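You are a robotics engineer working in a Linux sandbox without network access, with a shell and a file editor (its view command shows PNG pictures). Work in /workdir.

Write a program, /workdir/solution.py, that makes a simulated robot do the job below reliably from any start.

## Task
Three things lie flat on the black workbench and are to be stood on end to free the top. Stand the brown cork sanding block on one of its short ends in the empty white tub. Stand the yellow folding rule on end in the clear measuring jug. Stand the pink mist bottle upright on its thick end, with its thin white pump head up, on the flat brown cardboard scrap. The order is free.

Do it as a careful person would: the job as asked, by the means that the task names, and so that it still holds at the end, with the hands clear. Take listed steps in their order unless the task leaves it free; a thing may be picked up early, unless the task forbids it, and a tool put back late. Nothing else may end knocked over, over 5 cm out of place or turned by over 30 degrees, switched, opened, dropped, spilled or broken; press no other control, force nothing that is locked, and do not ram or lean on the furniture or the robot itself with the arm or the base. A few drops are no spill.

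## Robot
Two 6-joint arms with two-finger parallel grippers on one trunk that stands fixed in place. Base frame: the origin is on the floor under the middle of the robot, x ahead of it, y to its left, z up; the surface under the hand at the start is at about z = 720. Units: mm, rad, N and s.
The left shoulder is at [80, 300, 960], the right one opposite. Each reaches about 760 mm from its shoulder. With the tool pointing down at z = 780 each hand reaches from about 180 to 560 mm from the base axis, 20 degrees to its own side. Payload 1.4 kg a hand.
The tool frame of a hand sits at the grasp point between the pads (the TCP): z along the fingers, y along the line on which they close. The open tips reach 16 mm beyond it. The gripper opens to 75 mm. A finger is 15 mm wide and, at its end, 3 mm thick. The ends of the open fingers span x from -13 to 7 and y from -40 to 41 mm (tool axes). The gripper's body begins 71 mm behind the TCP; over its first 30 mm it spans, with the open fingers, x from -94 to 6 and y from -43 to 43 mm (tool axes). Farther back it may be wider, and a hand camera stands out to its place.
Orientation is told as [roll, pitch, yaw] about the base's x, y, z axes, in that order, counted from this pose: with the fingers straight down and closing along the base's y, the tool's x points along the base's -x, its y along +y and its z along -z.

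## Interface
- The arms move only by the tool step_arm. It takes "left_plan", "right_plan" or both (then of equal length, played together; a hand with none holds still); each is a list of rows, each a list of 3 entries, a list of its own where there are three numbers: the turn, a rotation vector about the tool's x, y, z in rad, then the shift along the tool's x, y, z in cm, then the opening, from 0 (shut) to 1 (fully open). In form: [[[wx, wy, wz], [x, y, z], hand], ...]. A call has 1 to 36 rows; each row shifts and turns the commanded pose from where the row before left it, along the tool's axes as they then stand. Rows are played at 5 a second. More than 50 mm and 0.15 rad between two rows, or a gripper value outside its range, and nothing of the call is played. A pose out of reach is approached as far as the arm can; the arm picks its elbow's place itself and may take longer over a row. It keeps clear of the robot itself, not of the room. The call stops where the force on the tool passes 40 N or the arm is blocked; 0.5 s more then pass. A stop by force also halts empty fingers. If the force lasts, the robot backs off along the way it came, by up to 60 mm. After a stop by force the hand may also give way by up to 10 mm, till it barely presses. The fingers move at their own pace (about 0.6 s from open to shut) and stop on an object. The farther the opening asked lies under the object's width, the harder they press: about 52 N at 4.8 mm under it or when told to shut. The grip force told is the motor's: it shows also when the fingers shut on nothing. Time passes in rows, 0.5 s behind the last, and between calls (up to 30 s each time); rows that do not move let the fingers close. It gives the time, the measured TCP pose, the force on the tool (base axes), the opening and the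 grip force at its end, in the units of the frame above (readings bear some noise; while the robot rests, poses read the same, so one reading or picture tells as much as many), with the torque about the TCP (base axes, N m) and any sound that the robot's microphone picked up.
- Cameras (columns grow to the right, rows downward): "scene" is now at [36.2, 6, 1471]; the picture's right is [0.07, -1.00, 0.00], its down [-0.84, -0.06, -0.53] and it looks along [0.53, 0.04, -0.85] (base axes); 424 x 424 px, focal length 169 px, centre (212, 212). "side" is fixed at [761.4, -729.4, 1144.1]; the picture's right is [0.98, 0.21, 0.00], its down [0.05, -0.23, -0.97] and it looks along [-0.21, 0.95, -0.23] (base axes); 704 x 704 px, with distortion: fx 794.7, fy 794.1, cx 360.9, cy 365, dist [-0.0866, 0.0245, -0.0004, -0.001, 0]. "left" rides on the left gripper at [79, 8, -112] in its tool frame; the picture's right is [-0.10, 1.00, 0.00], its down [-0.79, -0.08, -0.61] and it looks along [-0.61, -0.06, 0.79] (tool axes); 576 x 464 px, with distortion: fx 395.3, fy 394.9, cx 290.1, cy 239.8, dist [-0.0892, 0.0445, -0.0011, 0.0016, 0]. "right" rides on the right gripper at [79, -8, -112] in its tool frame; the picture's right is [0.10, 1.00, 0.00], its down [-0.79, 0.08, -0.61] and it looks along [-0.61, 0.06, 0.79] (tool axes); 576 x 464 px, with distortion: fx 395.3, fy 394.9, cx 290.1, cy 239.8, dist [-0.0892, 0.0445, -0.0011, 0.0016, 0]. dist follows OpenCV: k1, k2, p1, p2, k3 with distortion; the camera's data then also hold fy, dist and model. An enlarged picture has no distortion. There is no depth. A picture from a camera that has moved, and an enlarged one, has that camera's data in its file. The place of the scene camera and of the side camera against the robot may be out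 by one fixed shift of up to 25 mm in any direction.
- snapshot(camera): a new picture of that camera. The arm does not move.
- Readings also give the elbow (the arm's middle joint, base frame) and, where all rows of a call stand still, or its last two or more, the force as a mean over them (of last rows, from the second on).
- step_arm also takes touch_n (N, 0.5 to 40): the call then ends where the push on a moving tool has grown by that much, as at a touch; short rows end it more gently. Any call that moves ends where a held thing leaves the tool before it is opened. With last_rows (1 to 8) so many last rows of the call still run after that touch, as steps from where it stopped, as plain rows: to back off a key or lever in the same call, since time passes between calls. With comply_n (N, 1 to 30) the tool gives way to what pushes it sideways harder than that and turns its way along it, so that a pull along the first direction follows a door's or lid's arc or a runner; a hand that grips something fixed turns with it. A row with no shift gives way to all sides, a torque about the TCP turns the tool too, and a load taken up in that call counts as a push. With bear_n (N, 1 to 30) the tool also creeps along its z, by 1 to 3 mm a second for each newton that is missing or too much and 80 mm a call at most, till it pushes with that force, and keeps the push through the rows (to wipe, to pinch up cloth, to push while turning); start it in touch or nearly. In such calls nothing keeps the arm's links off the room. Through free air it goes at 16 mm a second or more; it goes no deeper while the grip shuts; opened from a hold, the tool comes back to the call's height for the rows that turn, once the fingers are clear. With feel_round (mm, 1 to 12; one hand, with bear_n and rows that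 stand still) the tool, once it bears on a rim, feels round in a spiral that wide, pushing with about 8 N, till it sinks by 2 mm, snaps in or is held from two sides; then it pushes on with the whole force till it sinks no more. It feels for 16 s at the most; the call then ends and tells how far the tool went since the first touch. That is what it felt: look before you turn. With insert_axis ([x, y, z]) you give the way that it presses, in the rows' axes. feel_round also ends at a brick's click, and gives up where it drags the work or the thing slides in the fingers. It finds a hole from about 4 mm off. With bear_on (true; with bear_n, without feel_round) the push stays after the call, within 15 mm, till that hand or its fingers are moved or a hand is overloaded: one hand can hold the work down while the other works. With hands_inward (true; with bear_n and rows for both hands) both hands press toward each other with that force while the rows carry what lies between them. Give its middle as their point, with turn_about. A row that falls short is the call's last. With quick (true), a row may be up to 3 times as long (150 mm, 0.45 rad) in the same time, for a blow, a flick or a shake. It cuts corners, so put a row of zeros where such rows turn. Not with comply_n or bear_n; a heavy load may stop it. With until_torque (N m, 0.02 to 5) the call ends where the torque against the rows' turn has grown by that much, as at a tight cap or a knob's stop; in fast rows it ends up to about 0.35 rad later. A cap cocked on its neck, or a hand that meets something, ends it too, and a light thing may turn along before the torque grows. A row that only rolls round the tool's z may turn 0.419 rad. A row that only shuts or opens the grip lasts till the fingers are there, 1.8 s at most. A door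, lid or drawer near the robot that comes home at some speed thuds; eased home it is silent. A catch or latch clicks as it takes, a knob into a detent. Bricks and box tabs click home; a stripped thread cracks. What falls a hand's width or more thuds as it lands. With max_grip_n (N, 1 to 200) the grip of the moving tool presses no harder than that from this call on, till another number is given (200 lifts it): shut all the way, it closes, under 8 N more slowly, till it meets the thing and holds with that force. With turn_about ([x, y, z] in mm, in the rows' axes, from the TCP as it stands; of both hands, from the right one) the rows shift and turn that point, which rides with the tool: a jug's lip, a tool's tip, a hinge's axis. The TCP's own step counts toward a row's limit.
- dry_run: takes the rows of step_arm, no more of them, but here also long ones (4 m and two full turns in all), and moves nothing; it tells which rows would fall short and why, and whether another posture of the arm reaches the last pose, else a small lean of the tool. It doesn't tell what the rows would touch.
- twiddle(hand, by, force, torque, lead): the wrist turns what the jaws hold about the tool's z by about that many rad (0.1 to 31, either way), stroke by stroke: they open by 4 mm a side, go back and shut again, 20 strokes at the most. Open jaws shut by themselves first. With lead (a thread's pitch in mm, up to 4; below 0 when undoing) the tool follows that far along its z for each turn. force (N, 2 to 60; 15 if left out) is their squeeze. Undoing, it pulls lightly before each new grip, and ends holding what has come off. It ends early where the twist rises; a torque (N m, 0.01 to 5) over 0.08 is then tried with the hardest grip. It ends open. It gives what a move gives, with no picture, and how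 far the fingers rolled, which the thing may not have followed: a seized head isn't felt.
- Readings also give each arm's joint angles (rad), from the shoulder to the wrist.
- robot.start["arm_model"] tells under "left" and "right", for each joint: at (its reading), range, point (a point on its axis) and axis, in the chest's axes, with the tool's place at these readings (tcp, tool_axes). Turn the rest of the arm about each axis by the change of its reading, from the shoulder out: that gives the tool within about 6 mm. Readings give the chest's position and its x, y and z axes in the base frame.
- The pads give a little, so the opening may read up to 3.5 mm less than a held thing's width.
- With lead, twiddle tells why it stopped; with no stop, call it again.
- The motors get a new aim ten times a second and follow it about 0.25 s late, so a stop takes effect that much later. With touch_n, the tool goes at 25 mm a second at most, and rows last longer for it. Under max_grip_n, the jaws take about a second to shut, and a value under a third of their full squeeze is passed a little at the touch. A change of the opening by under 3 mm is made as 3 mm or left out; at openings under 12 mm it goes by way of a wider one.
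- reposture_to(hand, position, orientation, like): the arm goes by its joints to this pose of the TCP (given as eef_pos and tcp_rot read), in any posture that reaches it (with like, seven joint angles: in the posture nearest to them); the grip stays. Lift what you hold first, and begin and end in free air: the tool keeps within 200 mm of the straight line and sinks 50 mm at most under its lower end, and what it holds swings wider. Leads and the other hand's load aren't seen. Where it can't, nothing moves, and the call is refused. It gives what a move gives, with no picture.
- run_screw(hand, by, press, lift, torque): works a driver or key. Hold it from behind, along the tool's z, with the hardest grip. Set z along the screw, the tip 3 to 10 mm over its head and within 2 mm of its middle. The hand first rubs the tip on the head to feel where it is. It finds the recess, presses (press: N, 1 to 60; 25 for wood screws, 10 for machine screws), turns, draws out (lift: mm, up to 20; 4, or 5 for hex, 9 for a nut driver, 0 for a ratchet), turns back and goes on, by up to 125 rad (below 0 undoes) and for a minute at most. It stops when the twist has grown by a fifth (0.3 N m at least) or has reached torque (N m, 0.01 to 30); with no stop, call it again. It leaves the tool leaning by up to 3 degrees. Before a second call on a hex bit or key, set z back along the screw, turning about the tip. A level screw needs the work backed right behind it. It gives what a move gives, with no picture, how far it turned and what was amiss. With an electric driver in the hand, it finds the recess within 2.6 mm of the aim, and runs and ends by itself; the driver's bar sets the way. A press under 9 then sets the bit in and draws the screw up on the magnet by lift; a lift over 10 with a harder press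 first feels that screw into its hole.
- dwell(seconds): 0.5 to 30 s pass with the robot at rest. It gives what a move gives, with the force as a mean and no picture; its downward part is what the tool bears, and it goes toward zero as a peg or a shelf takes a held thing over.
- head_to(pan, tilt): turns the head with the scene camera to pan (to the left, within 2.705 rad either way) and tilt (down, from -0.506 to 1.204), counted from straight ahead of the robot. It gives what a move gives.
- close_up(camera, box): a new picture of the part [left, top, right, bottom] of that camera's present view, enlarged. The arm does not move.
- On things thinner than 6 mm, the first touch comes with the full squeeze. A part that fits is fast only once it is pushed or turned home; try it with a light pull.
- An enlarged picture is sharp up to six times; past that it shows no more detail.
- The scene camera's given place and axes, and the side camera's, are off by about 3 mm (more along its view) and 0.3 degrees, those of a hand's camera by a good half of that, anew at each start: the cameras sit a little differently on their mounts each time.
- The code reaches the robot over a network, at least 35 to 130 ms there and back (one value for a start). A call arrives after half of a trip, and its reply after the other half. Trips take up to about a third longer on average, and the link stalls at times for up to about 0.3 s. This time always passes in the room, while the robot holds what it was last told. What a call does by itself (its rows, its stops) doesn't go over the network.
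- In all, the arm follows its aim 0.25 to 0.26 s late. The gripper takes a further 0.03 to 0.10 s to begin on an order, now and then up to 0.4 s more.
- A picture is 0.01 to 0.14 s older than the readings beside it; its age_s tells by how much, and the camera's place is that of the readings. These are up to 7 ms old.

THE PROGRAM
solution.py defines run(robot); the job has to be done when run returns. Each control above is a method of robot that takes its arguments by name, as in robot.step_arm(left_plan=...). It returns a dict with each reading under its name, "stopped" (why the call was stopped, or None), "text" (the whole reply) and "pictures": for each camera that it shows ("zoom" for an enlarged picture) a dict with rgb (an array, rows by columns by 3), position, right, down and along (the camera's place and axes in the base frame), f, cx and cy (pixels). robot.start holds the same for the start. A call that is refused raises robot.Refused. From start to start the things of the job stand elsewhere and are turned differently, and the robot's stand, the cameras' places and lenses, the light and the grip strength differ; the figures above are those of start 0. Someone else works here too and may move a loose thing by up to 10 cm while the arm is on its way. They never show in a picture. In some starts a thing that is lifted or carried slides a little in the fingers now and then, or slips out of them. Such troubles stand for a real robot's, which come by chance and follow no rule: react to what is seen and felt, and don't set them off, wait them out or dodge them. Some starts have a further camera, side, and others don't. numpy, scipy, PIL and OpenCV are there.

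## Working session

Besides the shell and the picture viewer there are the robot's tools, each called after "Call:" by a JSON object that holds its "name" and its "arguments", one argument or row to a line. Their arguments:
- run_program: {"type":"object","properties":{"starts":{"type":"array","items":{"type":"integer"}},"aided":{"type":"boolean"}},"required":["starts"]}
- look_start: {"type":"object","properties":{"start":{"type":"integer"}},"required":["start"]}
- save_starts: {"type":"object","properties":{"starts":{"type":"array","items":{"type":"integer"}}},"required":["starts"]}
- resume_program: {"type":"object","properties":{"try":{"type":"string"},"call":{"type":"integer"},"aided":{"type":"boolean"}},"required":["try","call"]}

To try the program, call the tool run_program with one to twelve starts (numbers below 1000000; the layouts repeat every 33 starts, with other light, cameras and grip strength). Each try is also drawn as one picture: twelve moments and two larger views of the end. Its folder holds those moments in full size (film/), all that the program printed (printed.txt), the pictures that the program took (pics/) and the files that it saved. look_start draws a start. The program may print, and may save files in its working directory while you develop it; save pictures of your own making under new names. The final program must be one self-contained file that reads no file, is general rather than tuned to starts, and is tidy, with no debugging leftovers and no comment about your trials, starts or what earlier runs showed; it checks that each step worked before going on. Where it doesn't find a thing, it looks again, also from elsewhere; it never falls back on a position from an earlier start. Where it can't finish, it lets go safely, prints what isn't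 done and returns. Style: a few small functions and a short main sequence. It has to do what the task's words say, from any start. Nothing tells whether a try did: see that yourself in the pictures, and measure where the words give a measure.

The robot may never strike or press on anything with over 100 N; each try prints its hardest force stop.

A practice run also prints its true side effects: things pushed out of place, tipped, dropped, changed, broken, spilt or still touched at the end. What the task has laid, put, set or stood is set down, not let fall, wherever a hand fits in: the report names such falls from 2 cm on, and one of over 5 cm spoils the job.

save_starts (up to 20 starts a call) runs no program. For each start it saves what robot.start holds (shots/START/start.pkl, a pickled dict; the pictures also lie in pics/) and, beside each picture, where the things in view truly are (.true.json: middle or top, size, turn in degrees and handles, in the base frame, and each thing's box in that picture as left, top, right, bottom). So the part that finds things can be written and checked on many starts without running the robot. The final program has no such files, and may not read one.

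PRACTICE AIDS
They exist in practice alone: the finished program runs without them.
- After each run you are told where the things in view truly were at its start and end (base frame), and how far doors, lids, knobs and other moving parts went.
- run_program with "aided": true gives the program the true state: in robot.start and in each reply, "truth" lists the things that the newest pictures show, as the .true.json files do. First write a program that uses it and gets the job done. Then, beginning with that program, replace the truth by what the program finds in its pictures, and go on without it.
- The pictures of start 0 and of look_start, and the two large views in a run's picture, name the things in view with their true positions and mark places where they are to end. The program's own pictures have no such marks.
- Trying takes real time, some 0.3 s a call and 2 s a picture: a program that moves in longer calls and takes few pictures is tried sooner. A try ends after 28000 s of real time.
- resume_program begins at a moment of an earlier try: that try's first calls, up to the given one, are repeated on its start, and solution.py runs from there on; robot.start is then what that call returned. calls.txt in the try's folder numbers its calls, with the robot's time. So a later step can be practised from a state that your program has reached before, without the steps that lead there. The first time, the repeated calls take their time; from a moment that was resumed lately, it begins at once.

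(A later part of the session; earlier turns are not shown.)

```bash
cd /workdir && cat src/e_cell.py src/c_belief.py
```

```text
# ---------------------------------------------------------------- the robot

READY = rad([0, 95, 95, 70, 0, 0])
PARKED = rad([50, 102, 103, 70, 0, 0])
LOOKOUTS = rad([[-30, 85, 85, 80, 0, 0], [-25, 74, 85, 70, 10, 50]])
STRIPS = ((-330, 200), (130, 620))  # the spans in y of the two pictures that cover the bench
WORK_AREA = (200, 900, -420, 620)


def mirrored(hand, joints):
    """A posture of the left arm, for either arm."""
    return joints * [SIDE[hand], 1, 1, 1, SIDE[hand], SIDE[hand]]


def joint_readings(reply, hand):
    tool = shift(*reply[hand + '_eef_pos'])
    tool[:3, :3] = Rotation.from_euler('xyz', reply[hand + '_tcp_rot']).as_matrix() * [-1, 1, -1]
    return Arm(hand).solve(tool)


def tool_steps(hand, path):
    tools = Arm(hand).tool(np.array(path))
    return np.array([difference(a, b) for a, b in zip(tools, tools[1:])])


def paced(hand, path, stride):
    """Joint values for each row along a path, with a soft start and end."""
    path = np.vstack([path[0], *(np.linspace(a, b, 9)[1:] for a, b in zip(path, path[1:]))])
    shifts, turns = np.linalg.norm(tool_steps(hand, path).reshape(-1, 2, 3), axis=2).T
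    way = np.r_[0, np.cumsum(np.maximum(shifts, 330 * turns))]
    count = int(way[-1] / stride) + (4 if way[-1] > 20 else 2)
    speed = np.minimum(np.minimum(np.arange(count), np.arange(count)[::-1]) + 1, 3.5)
    return np.stack([np.interp(np.cumsum(speed) / speed.sum() * way[-1], way, column) for column in path.T], -1)


class Cell:
    """The robot, and the model kept in step with it."""

    def __init__(self, robot):
        self.robot, self.overview, self.gains = robot, robot.start['pictures']['scene'], {}
        self.model = Model({hand: joint_readings(robot.start, hand) for hand in SIDE})
        self.widths = {hand: robot.start[hand + '_width'] for hand in SIDE}
        self.openings = dict.fromkeys(SIDE, FULL_OPENING)  # as last commanded
        self.targets = dict(self.model.joints)  # where the joints were last meant to go
        self.aims = dict(self.model.joints)  # what they were told: the targets plus lags and sags
        self.lags = dict.fromkeys(SIDE, 0.0)  # how far friction keeps the joints behind
        self.sags = dict.fromkeys(SIDE, 0.0)  # how far the load does
        self.picked_at = {}  # the tool's pose at its last grip
        for hand in SIDE:
            tool = Arm(hand).tool(self.model.joints[hand])
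            self.model.mounts[hand] = np.linalg.solve(tool, camera_pose(robot.start['pictures'][hand]))

    def note(self, reply):
        for hand in SIDE:
            joints = joint_readings(reply, hand)
            travel = np.linalg.norm(joints - self.model.joints[hand])
            self.model.belief.forget(hand + ' play', JOINT_PLAY, keep=np.exp(-travel / 2))
            self.model.joints[hand], self.widths[hand] = joints, reply[hand + '_width']

    def play(self, hand, steps):
        rows = [[step[3:].tolist(), (step[:3] / 10).tolist(), self.openings[hand] / FULL_OPENING] for step in steps]
        for first in range(0, len(rows), 36):
            try:
                reply = self.robot.step_arm(**{hand + '_plan': rows[first:first + 36]})
                self.note(reply)
            except self.robot.Refused as refusal:
                reply = {'stopped': f'refused: {refusal}'}
            if reply['stopped']:
                self.targets[hand] = self.aims[hand] = self.model.joints[hand]
                self.lags[hand] = self.sags[hand] = 0.0
                raise Setback(f'the {hand} arm did not get through ({reply["stopped"]})')

    def grip(self, hand, opening):
        if opening != self.openings[hand]:
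            self.openings[hand], self.sags[hand] = opening, 0.0
            self.play(hand, np.zeros((2, 6)))

    def follow(self, hand, path, stride=34, learn=0.5):
        """Move through these joint values, and put that share of the miss at the end down to the load."""
        start = self.targets[hand]
        targets, aims = paced(hand, [start, *path], stride), [self.aims[hand]]
        for target, change in zip(targets, np.diff(targets, axis=0, prepend=[start])):
            self.lags[hand] = np.clip(self.lags[hand] + FRICTION * change / rad(0.13), -FRICTION, FRICTION)
            aims.append(target + self.lags[hand] + self.sags[hand])
        self.play(hand, tool_steps(hand, aims))
        self.targets[hand], self.aims[hand] = targets[-1], aims[-1]
        self.sags[hand] = self.sags[hand] + learn * (targets[-1] - self.model.joints[hand])

    def ease_off(self, hand):
        self.targets[hand] = self.model.joints[hand]
        self.follow(hand, [self.targets[hand]], learn=0)

    def glide(self, hand, *tools, stride=14):
        """Move through these tool poses; gives what is missing to the last one, in the tool's axes."""
        self.follow(hand, self.model.arm(hand).solve(np.array(tools)), stride)
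        return difference(self.model.tool(hand), tools[-1])

    def travel(self, hand, end):
        for joints in route(self.model, hand, end, self.widths[hand]):
            self.follow(hand, [joints], 34 if self.openings[hand] else 28)

    def park(self, hand):
        if np.abs(self.model.joints[hand] - mirrored(hand, PARKED)).max() > 0.1:
            self.travel(hand, mirrored(hand, PARKED))

    def view(self, camera, points=None):
        """A new picture from a hand, or an enlarged one of these points from the head."""
        if camera == 'scene':
            overview = View(camera, self.overview, 1, {}, {})
            pixels = overview.project(self.model.camera(overview), np.array(points, float))
            half = np.clip(np.ptp(pixels, axis=0).max() / 2, 36, min(overview.shape) / 2)
            middle = np.clip((pixels.min(0) + pixels.max(0)) / 2, half, np.array(overview.shape[::-1]) - half)
            box = [int(round(value)) for value in (*(middle - half), *(middle + half))]
            picture = self.robot.close_up(camera=camera, box=box)['pictures']['zoom']
        else:
            picture = self.robot.snapshot(camera=camera)['pictures'][camera]
        if camera not in self.gains:
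            self.gains[camera] = colour_gains(camera, picture['rgb'])
        return View(camera, picture, self.gains[camera], dict(self.model.joints), dict(self.widths))

    def view_of(self, name):
        return self.view('scene', apply(self.model.pose(name), 1.5 * self.model.things[name].corners))

    def bench_views(self):
        return [self.view('scene', [(x, y, z) for x, z in ((240, BENCH), (880, BENCH + 160)) for y in strip])
                for strip in STRIPS]


# ---------------------------------------------------------------- estimation

SCENE_ERROR = np.r_[12, 12, 12, rad([0.3, 0.3, 0.3])]
JOINT_ERROR = rad([0.5, 0.45, 0.6, 2.2, 1.7, 2.8])
JOINT_PLAY = rad([0.15, 0.2, 0.25, 0.4, 0.25, 0.4])  # the part of the joints' error that changes with the posture
GOOD_FIT = 0.6  # the share of an outline that has to lie on edges


class Belief:
    """One Gaussian over six numbers for each name."""

    def __init__(self, names):
        self.slots = {name: np.arange(6 * i, 6 * i + 6) for i, name in enumerate(names)}
        self.mean, self.cov = np.zeros(6 * len(names)), np.eye(6 * len(names))

    def __getitem__(self, name):
        return self.mean[self.slots[name]]

    def forget(self, name, spread, keep=0.0):
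        slot = self.slots[name]
        self.mean[slot] *= keep
        self.cov[slot] *= keep
        self.cov[:, slot] *= keep
        self.cov[slot, slot] += (1 - keep ** 2) * spread ** 2

    def prior(self, names):
        index = np.concatenate([self.slots[name] for name in names])
        return index, self.mean[index], self.cov[np.ix_(index, index)]

    def adopt(self, names, mean, cov):
        """Take over a better estimate for some names; the others follow as far as they are correlated."""
        index, old_mean, old_cov = self.prior(names)
        gain = np.linalg.solve(old_cov, self.cov[index]).T
        self.mean = self.mean + gain @ (mean - old_mean)
        cov = self.cov + gain @ (cov - old_cov) @ gain.T
        self.cov = (cov + cov.T) / 2


def refine(misses, start, mean, cov, noise, tolerance):
    """Robust least squares with a Gaussian prior; gives the estimate and its covariance."""
    information, probes = np.linalg.inv(cov), np.sqrt(np.diag(cov)) * 1e-3
    estimate = start
    for _ in range(2):
        miss = misses(estimate)
        slope = np.stack([(misses(estimate + step) - miss) / step.sum() for step in np.diag(probes)], 1)
        slope, miss = np.nan_to_num(slope), np.nan_to_num(miss, nan=1e3)
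        step = np.zeros_like(estimate)
        for _ in range(4):
            weighted = slope.T / (1 + ((miss + slope @ step) / tolerance) ** 2) / noise ** 2
            total = weighted @ slope + information
            step = -np.linalg.solve(total, weighted @ miss + information @ (estimate - mean))
        estimate = estimate + step
    return estimate, np.linalg.inv(total)


class Model:
    """What is known about the cameras, the arms and the things."""

    def __init__(self, joints):
        self.belief = Belief(['scene', *SIDE, *(hand + ' play' for hand in SIDE), *NAMES])
        self.belief.forget('scene', SCENE_ERROR)
        for hand in SIDE:
            self.belief.forget(hand, JOINT_ERROR)
            self.belief.forget(hand + ' play', JOINT_PLAY)
        self.home, self.joints = joints, dict(joints)
        self.things, self.mounts, self.clutter = {}, {}, np.full((2, 1, 1), np.inf)

    def arm(self, hand, state=None):
        """The true arm.  In the home posture the readings tell the TCP's place rightly, whatever the offsets."""
        state, home = state or self.belief, self.home[hand]
        drift = (Arm(hand).tool(home) - Arm(hand, state[hand]).tool(home))[:3, 3]
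        return Arm(hand, state[hand] + state[hand + ' play'], drift)

    def tool(self, hand, state=None):
        return self.arm(hand, state).tool(self.joints[hand])

    def camera(self, view, state=None):
        if view.camera == 'scene':
            return view.pose @ nudge((state or self.belief)['scene'])
        return self.arm(view.camera, state).tool(view.joints[view.camera]) @ self.mounts[view.camera]

    def pose(self, name, state=None):
        thing = self.things[name]
        anchor = self.tool(thing.holder, state) if thing.holder else thing.anchor
        return anchor @ nudge((state or self.belief)[name]) @ thing.rest

    def hold(self, name):
        """The pose of the tool in the axes of the thing that it holds."""
        return np.linalg.solve(self.pose(name), self.tool(self.things[name].holder))

    def height(self, name):
        """Of a thing's lowest point above the bench."""
        return apply(self.pose(name), self.things[name].corners)[:, Z].min() - BENCH

    def stands(self, name):
        return name in self.things and abs(self.pose(name)[Z, X]) > 0.7

    def put(self, thing):
        self.things[thing.name] = thing
        self.belief.forget(thing.name, thing.spread)

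    def take_up(self, name, hand, width, spread):
        """Let a thing go along with a hand; unless it is wedged askew, the pads have squared it up."""
        in_hand = np.linalg.solve(self.tool(hand), self.pose(name))
        if width < self.things[name].size[Y] + 1:
            in_hand = nudge([0, 0, 0, *np.cross(in_hand[:3, Y] * np.sign(in_hand[Y, Y]), [0, 1, 0])]) @ in_hand
            in_hand[Y, 3] = 0
        self.put(self.things[name].placed(None, in_hand, spread, hand))

    def hidden(self, view, ignore=()):
        """Mask of the pixels that show the robot or a known thing."""
        parts = []
        for hand in SIDE:
            own = self.arm(hand).parts(view.joints[hand], view.openings[hand])
            parts += own[:4] if hand == view.camera else own
        for name, thing in self.things.items():
            if name not in ignore:
                parts.append(carried(self.pose(name), np.c_[thing.corners, np.zeros(len(thing.corners))]))
                parts += [carried(self.pose(name), EXTRAS[name])] if name in EXTRAS else []
        return view.cover(self.camera(view), parts, 5 if view.camera == 'scene' else 2)

    def fit(self, view, name, seen_at=None):
        """Fit a thing's outline to a picture: a good fit is learnt from and gives its quality, a bad one 0.

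        Gives None where too little of the thing is in view.
        """
        thing, tint, eye = self.things[name], view.tint(name), self.camera(view)[:3, 3]
        far = {other: np.linalg.norm(self.pose(other)[:3, 3] - eye) for other in self.things}
        inside = self.stands(name) and not thing.holder
        hidden = self.hidden(view, [other for other in far if far[other] >= far[name] or inside and other == JOBS[name]])
        lowest = BENCH + 75 if inside and name == 'block' else 0
        hands = {view.camera, thing.holder} & set(SIDE)
        names = [name, *hands, *(hand + ' play' for hand in hands)] + ['scene'] * (view.camera == 'scene')
        _, mean, cov = self.belief.prior(names)
        mean, cov = np.r_[mean, 0], np.pad(cov, (0, 1)) + np.diag(np.r_[0 * mean, 0.5])  # last: the edges' bias

        def state(values):
            return dict(zip(names, values[:-1].reshape(-1, 6)))

        def pixels(values, points):
            return view.project(self.camera(view, state(values)), apply(self.pose(name, state(values)), points))

        def misses(values):
            return ((pixels(values, points) - edges) * normals).sum(1) + values[-1]

        self.quality = self.surprise = 0
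        values, corners = mean, thing.corners[np.isfinite(pixels(mean, thing.corners)).all(1)]
        if seen_at is not None:
            wanted = view.project(self.camera(view), apply(seen_at, corners))
            values, _ = refine(lambda v: (pixels(v, corners) - wanted).ravel(), mean, mean, cov, 5, 100)
        for reach in (24, 14, 8, 5, 3)[0 if far[name] < 250 else 1:]:
            corners = corners[np.isfinite(pixels(values, corners)).all(1)]
            if len(corners) < 16:
                return None
            points, normals = outline_samples(corners, pixels(values, corners), 5)
            at = pixels(values, points)
            shown = (sample(hidden, at) == 0) & (sample(hidden, at + 4 * normals) == 0)
            shown &= apply(self.pose(name, state(values)), points)[:, Z] > lowest
            if shown.sum() < np.clip(len(points) / 5, 12, 40):
                return None
            found = find_edges(view, tint, at[shown], normals[shown], reach)
            good = np.isfinite(found)
            if good.sum() < 8:
                return 0
            points, normals = points[shown][good], normals[shown][good]
            edges = at[shown][good] + found[good, None] * normals
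            values, spread = refine(misses, values, mean, cov, np.sqrt(good.sum() / 15), reach / 3)
        quality = (np.abs(misses(values)) < (2.8 if far[name] < 250 else 1.8)).sum() / shown.sum()
        surprise = (values - mean) @ np.linalg.solve(cov, values - mean)
        self.quality, self.surprise = quality, surprise
        if quality < GOOD_FIT or surprise > 30:
            return 0
        self.belief.adopt(names, values[:-1], spread[:-1, :-1])
        return quality - surprise / 100

    def choose(self, guesses):
        """Of several (merit, thing, views...), take over the best; gives its quality in its first view, or 0."""
        trials = []
        for merit, thing, *views in guesses:
            trial = copy.copy(self)
            trial.things, trial.belief = dict(self.things), copy.deepcopy(self.belief)
            trial.put(thing)
            if quality := trial.fit(views[0], thing.name):
                others = [trial.fit(view, thing.name) for view in views[1:]]
                merit += quality + sum(0.9 if other is None else max(other, 0.6) for other in others)
                trials.append((merit, quality, trial, views[0], thing))
        if not trials:
            return 0
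        _, quality, trial, view, thing = max(trials, key=lambda tried: tried[0])
        self.things, self.belief = trial.things, trial.belief
        if thing.name in EXTRAS and not (thing.holder or self.stands(thing.name)):
            self.face(view, thing.name)
        return quality

    def track(self, view, name, doubt=12):
        """Look for a thing where it should be and around there; tells 'seen', 'moved' or None."""
        thing, pose, close = self.things[name], self.pose(name), view.camera != 'scene'
        if self.stands(name):
            return 'seen' if self.fit(view, name) else None
        camera, hidden = self.camera(view), self.hidden(view, NAMES if close else [name])
        x, y, yaw = *pose[:2, 3], heading(pose)
        here = search(view, camera, hidden, thing, square(x, y, doubt), yaw + rad([-6, -3, 0, 3, 6]), 0.1)
        elsewhere = [(search(view, camera, hidden, shape, square(x, y, 130)), shape)
                     for shape in (thing.sides() if close else [thing])]
        if self.choose((score, shape.laid(*place), view) for (score, *place), shape in elsewhere
                       if score > max(0.72, here[0] + (0.1 if shape is thing else 0.2))):
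            return 'moved'
        seen_at = shift(*here[1:3], pose[Z, 3]) @ turn(Z, yaw if name in VESSELS else here[3])
        if here[0] > 0.4 and self.fit(view, name, seen_at) or self.fit(view, name):
            return 'seen'
        if here[0] > 0.7:
            self.choose([(0, thing.laid(*here[1:]), view)])
            return 'seen'
        return None

    def face(self, view, name):
        """Turn the bottle or the jug in the model so that its head or handle lies where the picture shows it."""
        thing, pose, camera = self.things[name], self.pose(name), self.camera(view)
        yaws = rad([0, 180] if name == 'bottle' else np.arange(0, 360, 4))
        light = np.log(cv2.GaussianBlur(view.rgb[..., 1], (0, 0), 1.2) + 15)
        spine = view.project(camera, apply(pose @ turn(Z, yaws), EXTRAS[name][:, :3]))
        across = np.diff(spine, axis=1)[..., ::-1] * [1, -1]
        across *= 16 * view.picture['f'] / np.linalg.norm(pose[:3, 3] - camera[:3, 3]) / np.linalg.norm(across, axis=-1)[..., None]
        middle, left, right = (sample(light, np.linspace(spine[:, :-1], spine[:, 1:], 4) + side * across) for side in (0, 1, -1))
        contrast = np.nan_to_num(middle - np.maximum(left, right))
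        thing.rest = thing.rest @ turn(Z, yaws[np.clip(contrast, -0.2, 0.3).sum((0, 2)).argmax()])
```

```bash
cd /workdir && cat src/a_geometry.py src/b_things.py
```

```text
"""Stand the sanding block in the tub, the folding rule in the jug and the mist bottle on the cardboard.

The things are found by fitting their outlines to pictures.  The same fits calibrate the scene camera and
the arms' joint offsets.  A planner picks an arm and a grasp that allow both the pick and the quarter
turn; where there is none, the thing is first laid down again at a handier place.
Lengths are mm, angles rad, poses 4 x 4 matrices in the base frame.
"""
import copy
from collections import namedtuple

import cv2
import numpy as np
from scipy.ndimage import distance_transform_edt, map_coordinates
from scipy.spatial.transform import Rotation

rad = np.radians
X, Y, Z = 0, 1, 2
BENCH = 720.0
JOBS = {'block': 'tub', 'rule': 'jug', 'bottle': 'cardboard'}


class Setback(Exception):
    """A step did not work out."""


def attempt(step, *arguments):
    """Run a step; tells whether it went through."""
    try:
        step(*arguments)
    except Setback as setback:
        print(f'{step.__name__}: {setback}')
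        return False
    return True


# ---------------------------------------------------------------- poses

def shift(x=0.0, y=0.0, z=0.0):
    pose = np.zeros(np.broadcast(x, y, z).shape + (4, 4)) + np.eye(4)
    pose[..., X, 3], pose[..., Y, 3], pose[..., Z, 3] = x, y, z
    return pose


def turn(axis, angle):
    pose = np.zeros(np.shape(angle) + (4, 4)) + np.eye(4)
    i, j = (axis + 1) % 3, (axis + 2) % 3
    pose[..., i, i] = pose[..., j, j] = np.cos(angle)
    pose[..., j, i] = np.sin(angle)
    pose[..., i, j] = -pose[..., j, i]
    return pose


def nudge(six):
    """The pose with this shift and rotation vector."""
    pose = shift(*six[:3])
    pose[:3, :3] = cv2.Rodrigues(np.array(six[3:], float))[0]
    return pose


def difference(start, end):
    """Shift and rotation vector from one pose to another, in the axes of the first."""
    step = np.linalg.inv(start) @ end
    return np.r_[step[:3, 3], Rotation.from_matrix(step[:3, :3]).as_rotvec()]


def apply(pose, points):
    return points @ np.swapaxes(pose[..., :3, :3], -1, -2) + pose[..., None, :3, 3]


def heading(pose):
    return np.arctan2(pose[Y, X], pose[X, X])


def square(x, y, reach):
    return x - reach, x + reach, y - reach, y + reach


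def product(*values):
    return [a.ravel() for a in np.meshgrid(*values, indexing='ij')]


# ---------------------------------------------------------------- the arms
# Joint values: base yaw, rise of the upper arm, elbow bend, wrist pitch, wrist yaw, roll.

SIDE = {'left': 1, 'right': -1}
UPPER_ARM, FOREARM, WRIST = 264.0, 252.2, 74.0
TCP = np.array([44.0, 0.0, 166.3])
LOWEST, HIGHEST = rad([-100, -20, 9, -72, -80, -116]), rad([100, 130, 150, 100, 80, 116])
FRICTION = rad([0.16, 0.7, 0.3, 0.2, 0.24, 0.22])
FULL_OPENING, TIP = 75.0, 16.0

# The robot as balls (x, y, z, radius); a finger's y counts from its pad.
FINGER = np.array([[3, 2, 13, 3], [-2, 2, 13, 3], [4, 3, 0, 4], [-9, 4, 0, 5], [6, 4, -18, 5], [-19, 7, -16, 7],
                   [10, 7, -40, 8], [-36, 10, -38, 10], [10, 9, -62, 10], [-60, 14, -58, 14], [-84, 18, -66, 16]])
PALM = np.array([[x, y, -86, 18] for x in (-10, -78) for y in (-27, 27)])
MOTOR = np.array([[-44, 0, z, 32] for z in (-115, -150, -185)])
HAND_CAMERA = np.array([[15, 0, -114, 10], [50, 0, -114, 12], [93, 0, -114, 22]])
KNUCKLE = np.array([[0, 0, 0, 40], [WRIST, 0, 62, 40]])
LINK = np.array([[x, 0, 15, 45] for x in (-10, 60, 130, 200)])


def carried(pose, balls):
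    centres = apply(pose, balls[:, :3])
    return np.concatenate([centres, np.broadcast_to(balls[:, 3:], centres.shape[:-1] + (1,))], -1)


def finger_balls(opening):
    finger = FINGER + [0, opening / 2, 0, 0]
    return [finger, finger * [1, -1, 1, 1]]


class Arm:
    """The kinematics of an arm whose joints stand at their readings plus an offset."""

    def __init__(self, hand, offset=0.0, drift=0.0):
        self.side, self.offset = SIDE[hand], offset
        self.shoulder = np.array([60.0, 300.0 * self.side, 960.0]) + drift

    def frames(self, joints):
        """Poses of upper arm, forearm, wrist and tool."""
        yaw, rise, bend, pitch, swing, roll = np.moveaxis(joints + self.offset, -1, 0)
        upper = shift(*self.shoulder) @ turn(Z, yaw) @ shift(20) @ turn(Y, -rise)
        fore = upper @ shift(UPPER_ARM) @ turn(Y, bend)
        wrist = fore @ shift(FOREARM) @ turn(Y, pitch)
        tool = wrist @ shift(WRIST) @ turn(Z, swing) @ turn(Y, np.pi / 2) @ turn(Z, roll) @ shift(*TCP)
        return upper, fore, wrist, tool

    def tool(self, joints):
        return self.frames(joints)[-1]

    def solve(self, pose):
        """Joint readings for a tool pose; the elbow comes out straight where it is out of reach."""
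        centre = pose[..., :3, 3] - pose[..., :3, :3] @ TCP - self.shoulder
        yaw = np.arctan2(centre[..., Y], centre[..., X])
        local = turn(Z, -yaw) @ pose
        swing = np.arcsin(np.clip(local[..., Y, Z], -1, 1))
        pitch = np.arctan2(-local[..., Z, Z], local[..., X, Z])
        roll = np.arctan2(local[..., Y, X], local[..., Y, Y])
        out = np.hypot(centre[..., X], centre[..., Y]) - 20 - WRIST * np.cos(pitch)
        up = centre[..., Z] + WRIST * np.sin(pitch)
        bend = np.arccos(np.clip((out ** 2 + up ** 2 - UPPER_ARM ** 2 - FOREARM ** 2) / (2 * UPPER_ARM * FOREARM), -1, 1))
        rise = np.arctan2(up, out) + np.arctan2(FOREARM * np.sin(bend), UPPER_ARM + FOREARM * np.cos(bend))
        return np.stack([yaw, rise, bend, pitch + rise - bend, swing, roll], -1) - self.offset

    def parts(self, joints, opening):
        """The balls of each part of the arm, the fingers first."""
        upper, fore, wrist, tool = self.frames(joints)
        on_tool = [*finger_balls(opening), PALM, MOTOR, HAND_CAMERA + [0, 5 * self.side, 0, 0]]
        links = [carried(wrist, KNUCKLE), carried(fore, LINK), carried(upper, LINK[2:])]
        return [carried(tool, part) for part in on_tool] + links


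# ---------------------------------------------------------------- the things
# A box's x runs along its length (the bottle's toward its thick end); a vessel's x points to its handle.

BOXES = {'block': (110, 62, 30), 'rule': (235, 17, 34), 'bottle': (104, 34, 34), 'cardboard': (110, 70, 4)}
CHAMFER = {'block': (1.5, 1.5, 1.5), 'rule': (4, 3, 0.1), 'bottle': (2, 2, 2), 'cardboard': (0.1, 0.1, 0.1)}
VESSELS = {'tub': (49.5, 55.0, 100.0), 'jug': (50.0, 59.5, 145.0)}  # radius at foot and rim, height
FLOOR = BENCH + 4  # the top of the cardboard and the vessels' bottoms
PUMP_HEAD = np.array([[-62, 0, 0, 12], [-82, 0, 0, 10]])
HANDLE = np.array([[72, 0, 58, 11], [90, 0, 52, 11], [92, 0, 25, 11], [92, 0, -2, 11], [90, 0, -24, 11]])
EXTRAS = {'bottle': PUMP_HEAD, 'jug': HANDLE}
NAMES = ('tub', 'block', 'rule', 'bottle', 'jug', 'cardboard')


# How far a thing's pose may be off: shifts and turns.
LYING = np.r_[12, 12, 0.3, rad([0.1, 0.1, 8])]
TUMBLED = np.r_[12, 12, 6, rad([8, 8, 8])]
STANDING = np.r_[15, 15, 1, rad([8, 8, 25])]
IN_HAND = np.r_[2, 0.5, 2, rad([0.7, 1.5, 0.7])]
ASKEW = np.r_[3, 2, 3, rad([5, 3, 3])]
SLIDING = np.r_[7, 0.5, 7, rad([0.7, 12, 0.7])]


class Thing:
    """Its pose is anchor @ nudge(correction) @ rest; while it is held, the tool takes the anchor's place."""

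    def __init__(self, name, rolled=False):
        self.name, self.rolled = name, rolled
        self.anchor = self.rest = self.spread = self.holder = None
        if name in VESSELS:
            foot, rim, height = VESSELS[name]
            self.size = np.array([2 * rim, 2 * rim, height])
            angle, top = product(rad(np.arange(0, 360, 10)), [0, 1])
            radius = np.where(top, rim, foot)
            self.corners = np.stack([radius * np.cos(angle), radius * np.sin(angle), (top - 0.5) * height], -1)
        else:
            order = [X, Z, Y] if rolled else [X, Y, Z]
            self.size, cut = np.array(BOXES[name], float)[order], np.array(CHAMFER[name])[order]
            signs = np.stack(product([-1, -0.6, 0.6, 1], [-1, 1], [-1, 1]), -1)
            self.corners = np.vstack([signs * (self.size / 2 - cut * (1 - keep)) for keep in np.eye(3)])

    def placed(self, anchor, rest, spread, holder=None):
        thing = copy.copy(self)
        thing.anchor, thing.rest, thing.spread, thing.holder = anchor, rest, spread, holder
        return thing

    def laid(self, x, y, yaw, spread=LYING):
        return self.placed(shift(x, y, BENCH), turn(Z, yaw) @ shift(z=self.size[Z] / 2), spread)

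    def stood(self, pose):
        foot = self.foot(pose)
        return self.placed(shift(*foot[:2], FLOOR), shift(*-foot) @ pose, STANDING)

    def foot(self, pose):
        """The middle of the lower end."""
        return pose[:3, 3] - pose[:3, X] * np.sign(pose[Z, X]) * self.size[X] / 2

    def sides(self):
        """The thing itself and, where that differs, the same on its other long side."""
        return [self, Thing(self.name, not self.rolled)] if self.name in ('block', 'rule') else [self]

    def balls(self):
        """Balls that fill a box-shaped thing."""
        radius = self.size.min() / 2
        spans = [np.linspace(radius - s / 2, s / 2 - radius, int(np.ceil(s / 35 + 0.7)) if s > 2 * radius else 1)
                 for s in self.size]
        corners = np.stack(product(*np.outer(self.size / 2 - 2, [-1, 1]), [2]), -1)
        return np.vstack([np.stack(product(*spans, [radius]), -1), corners, *EXTRAS.get(self.name, ())])

    def distance(self, points):
        """From points in the thing's own axes to its surface; a vessel is hollow."""
        if self.name in VESSELS:
            foot, rim, height = VESSELS[self.name]
            wall = foot + (rim - foot) * np.clip(points[..., Z] / height + 0.5, 0, 1) - 1
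            gap = np.hypot(np.hypot(points[..., X], points[..., Y]) - wall, np.maximum(points[..., Z] - height / 2, 0)) - 1
        else:
            beyond = np.abs(points) - self.size / 2
            gap = np.linalg.norm(np.maximum(beyond, 0), axis=-1) + np.minimum(beyond.max(-1), 0)
        for ball in EXTRAS.get(self.name, ()):
            gap = np.minimum(gap, np.linalg.norm(points - ball[:3], axis=-1) - ball[3])
        return gap


# ---------------------------------------------------------------- pictures

# For warmth, greenness and log brightness: a thing's range, and the weight that sets it off from the bench.
COLOURS = {'block': ((0.25, 0.85, 1), (-0.06, 0.08, -0.5), (3.95, 5.6, 0.12)),
           'rule': ((0.25, 1.1, 0.3), (0.13, 0.45, 0.7), (3.74, 5.6, 0.2)),
           'bottle': ((-0.2, 0.1, -0.3), (-0.3, -0.05, -2), (4.2, 5.6, 0.3)),
           'cardboard': ((0.07, 0.4, 0.6), (0.0, 0.09, 0.6), (2.83, 5.1, 0.45)),
           'tub': ((-0.15, 0.08, -0.2), (-0.03, 0.05, 0), (4.76, 5.63, 0.3)),
           'jug': ((-0.22, 0.05, -0.3), (-0.07, 0.06, 0.5), (3.95, 5.06, 0.45))}


def colour_gains(camera, rgb):
    """Channel gains that undo a camera's colour cast, judged from white things or, close by, from the bench."""
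    pixels = rgb.reshape(-1, 3).astype(float)
    low, high, tone = (130, 245, [1, 1, 1]) if camera == 'scene' else (15, 90, [1.04, 0.98, 0.98])
    pixels = pixels[(pixels.min(1) > low) & (pixels.max(1) < high) & (pixels.min(1) > 0.77 * pixels.max(1))]
    if len(pixels) < 500:
        return np.ones(3)
    return tone / np.median(pixels / pixels.mean(1, keepdims=True), axis=0)


def camera_pose(picture):
    pose = shift(*picture['position'])
    pose[:3, :3] = np.transpose([picture['right'], picture['down'], picture['along']])
    return pose


def sample(image, pixels):
    """Bilinear values of an image; NaN outside it."""
    return map_coordinates(image, np.moveaxis(pixels[..., ::-1] - 0.5, -1, 0), order=1, cval=np.nan)


class View:
    """One picture with its camera and the arms' readings."""

    def __init__(self, camera, picture, gains, joints, openings):
        self.camera, self.picture, self.joints, self.openings = camera, picture, joints, openings
        self.pose = camera_pose(picture)
        self.rgb = cv2.GaussianBlur((picture['rgb'] * gains).astype(np.float32), (0, 0), 0.7)
        self.shape = self.rgb.shape[:2]
        r, g, b = np.moveaxis(cv2.GaussianBlur(self.rgb, (0, 0), 1.0), -1, 0)
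        self.light = (r + g + b) / 3
        scale = np.minimum(self.light + 15, 330 - 0.85 * self.light)  # colours pale in the highlights
        self.features = (r - b) / scale, (g - (r + b) / 2) / scale, np.log(self.light + 8)

    def project(self, pose, points):
        """Pixels of points, seen with the camera at this pose; NaN behind it."""
        local = (points - pose[:3, 3]) @ pose[:3, :3]
        depth = np.where(local[..., Z] > 5, local[..., Z], np.nan)
        x, y = local[..., X] / depth, local[..., Y] / depth
        k1, k2, p1, p2, k3 = self.picture.get('dist', np.zeros(5))
        r2 = np.minimum(x * x + y * y, 1.5)
        gain = 1 + r2 * (k1 + r2 * (k2 + r2 * k3))
        x, y = x * gain + 2 * p1 * x * y + p2 * (r2 + 2 * x * x), y * gain + p1 * (r2 + 2 * y * y) + 2 * p2 * x * y
        return np.stack([self.picture['f'] * x + self.picture['cx'],
                         self.picture.get('fy', self.picture['f']) * y + self.picture['cy']], -1)

    def cover(self, pose, parts, margin):
        """Mask of the pixels that these convex groups of balls take up."""
        mask = np.zeros(self.shape, np.uint8)
        ring = np.stack([np.cos(np.arange(8) * np.pi / 4), np.sin(np.arange(8) * np.pi / 4)], -1)
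        for balls in parts:
            pixels, depth = self.project(pose, balls[:, :3]), (balls[:, :3] - pose[:3, 3]) @ pose[:3, Z]
            if np.isfinite(pixels).all():
                radii = (balls[:, 3] + margin) * self.picture['f'] / depth
                outline = (pixels[:, None] + radii[:, None, None] * ring).reshape(-1, 2)
                cv2.fillConvexPoly(mask, cv2.convexHull(np.clip(outline, -9999, 9999).astype(np.int32)), 1)
        return mask.astype(np.float32)

    def tint(self, name):
        """An image in which the thing stands out from what lies around it by 0.2 or more."""
        beyond = [weight * (feature - (high if weight > 0 else low))
                  for feature, (low, high, weight) in zip(self.features, COLOURS[name])]
        return sum(np.minimum(value, -3 * value) for value in beyond)

    def likeness(self, name):
        """How well each pixel's colour suits the thing, from 0 to 1."""
        return np.prod([np.clip(np.minimum(feature - low, high - feature) / soft + 1, 0, 1)
                        for feature, (low, high, _), soft in zip(self.features, COLOURS[name], (0.1, 0.04, 0.36))], 0)


def outline_samples(corners, pixels, spacing):
    """Points spread along the silhouette of a convex thing, and the outward directions in the picture."""
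    hull = cv2.convexHull(pixels.astype(np.float32), returnPoints=False)[:, 0]
    following = np.roll(hull, -1)
    sides = pixels[following] - pixels[hull]
    lengths = np.linalg.norm(sides, axis=1)
    ends = np.cumsum(lengths)
    along = np.linspace(0, ends[-1], int(np.clip(ends[-1] / spacing, 20, 600)), endpoint=False) + 1e-3
    side = np.searchsorted(ends, along)
    left = ((ends[side] - along) / lengths[side])[:, None]
    normals = sides[side, ::-1] * [1, -1] / lengths[side, None]
    normals *= np.sign(((pixels[hull[side]] - pixels.mean(0)) * normals).sum(1, keepdims=True))
    return corners[hull[side]] * left + corners[following[side]] * (1 - left), normals


def find_edges(view, tint, pixels, normals, reach):
    """How far along each normal the thing ends in the picture; NaN where it shows no edge."""
    steps = np.arange(-reach - 4, reach + 4.1, 0.5)
    lines = (pixels[:, None, None] + steps[:, None, None] * normals[:, None, None]
             + np.array([-2, 0, 2])[:, None] * (normals[:, ::-1] * [1, -1])[:, None, None])
    profile = sample(tint, lines).mean(-1)
    drop = np.nan_to_num(profile[:, :-8] - profile[:, 8:])
    rough = steps[4:-4][drop.argmax(1)]
    colour = np.stack([sample(view.rgb[..., c], lines).mean(-1) for c in range(3)], -1)
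    change = np.nan_to_num(((colour[:, :-4] - colour[:, 4:]) ** 2).sum(-1))
    weight = change ** 2 * (np.abs(steps[2:-2] - rough[:, None] + 0.5) <= 2.5)
    return np.where(drop.max(1) > 0.05, weight @ steps[2:-2] / (weight.sum(1) + 1e-9), np.nan)


def search(view, camera, hidden, thing, area, yaws=None, unseen=0.3):
    """The (score, x, y, yaw) at which a thing lying within the area best explains the picture.

    The score is the mean evidence for an edge along the outline, where a hidden part weighs `unseen`.
    """
    tint, like = view.tint(thing.name), view.likeness(thing.name)
    tint[hidden > 0] = like[hidden > 0] = np.nan
    length, width, height = thing.size
    x, y = product(np.arange(area[0], area[1], 5.0), np.arange(area[2], area[3], 5.0))
    promising = sample(cv2.blur(np.nan_to_num(like, nan=0.5), (5, 5)),
                       view.project(camera, np.stack([x, y, 0 * x + BENCH + height * 0.7], -1))) > 0.4
    places = shift(x, y, BENCH)[promising][::1 + promising.sum() // 6000]
    if thing.name in VESSELS:
        foot, rim, _ = VESSELS[thing.name]
        normals = turn(Z, rad(np.arange(0, 360, 12)))[:, :3, X]
        low, high, yaws = normals * foot, normals * rim, [0.0]
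    else:
        along, side = product(np.linspace(-0.42, 0.42, 2 + int(length / 30)), [-1, 1])
        across, end = product([-0.25, 0.25], [-1, 1])
        low = high = np.r_[np.c_[along, side / 2, 0 * side], np.c_[end / 2, across, 0 * end]] * thing.size
        normals = np.r_[np.c_[0 * side, side, 0 * side], np.c_[end, 0 * end, 0 * end]]
        yaws = np.linspace(0, np.pi, int(length / 5), endpoint=False) if yaws is None else yaws
    best = (0.0, 0.0, 0.0, 0.0)
    for yaw in yaws if len(places) else ():
        poses, outward = places @ turn(Z, yaw), apply(turn(Z, yaw), normals)
        facing = ((camera[:3, 3] - apply(poses, low)) * outward).sum(-1, keepdims=True) > 0
        edge = np.where(facing, apply(poses, low), apply(poses, high + [0, 0, height]))
        inner, outer = view.project(camera, edge - 5 * outward), view.project(camera, edge + 5 * outward)
        evidence = np.clip((sample(tint, inner) - sample(tint, outer)) / 0.2, 0, 1) * (0.3 + 0.7 * sample(like, inner))
        score = np.nansum(evidence, 1) / np.where(np.isfinite(evidence), 1, unseen).sum(1)
        best = max(best, (score.max(), *places[score.argmax(), :2, 3], yaw))
    return best


def find_slit(view, camera):
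    """Where across the tool the dark slit between the shut fingers shows, for a camera pose in the tool's axes."""
    across = np.arange(-6, 6, 0.1)
    points = np.stack(np.broadcast_arrays(8, across[:, None], np.arange(-46, -33)), -1)
    light = np.log(sample(view.light, view.project(camera, points)).mean(1) + 5)
    darkness = np.convolve(np.median(light) - light, np.ones(23) / 23, 'same')
    return across[darkness.argmax()] if darkness.max() > 0.3 else 0.0
```

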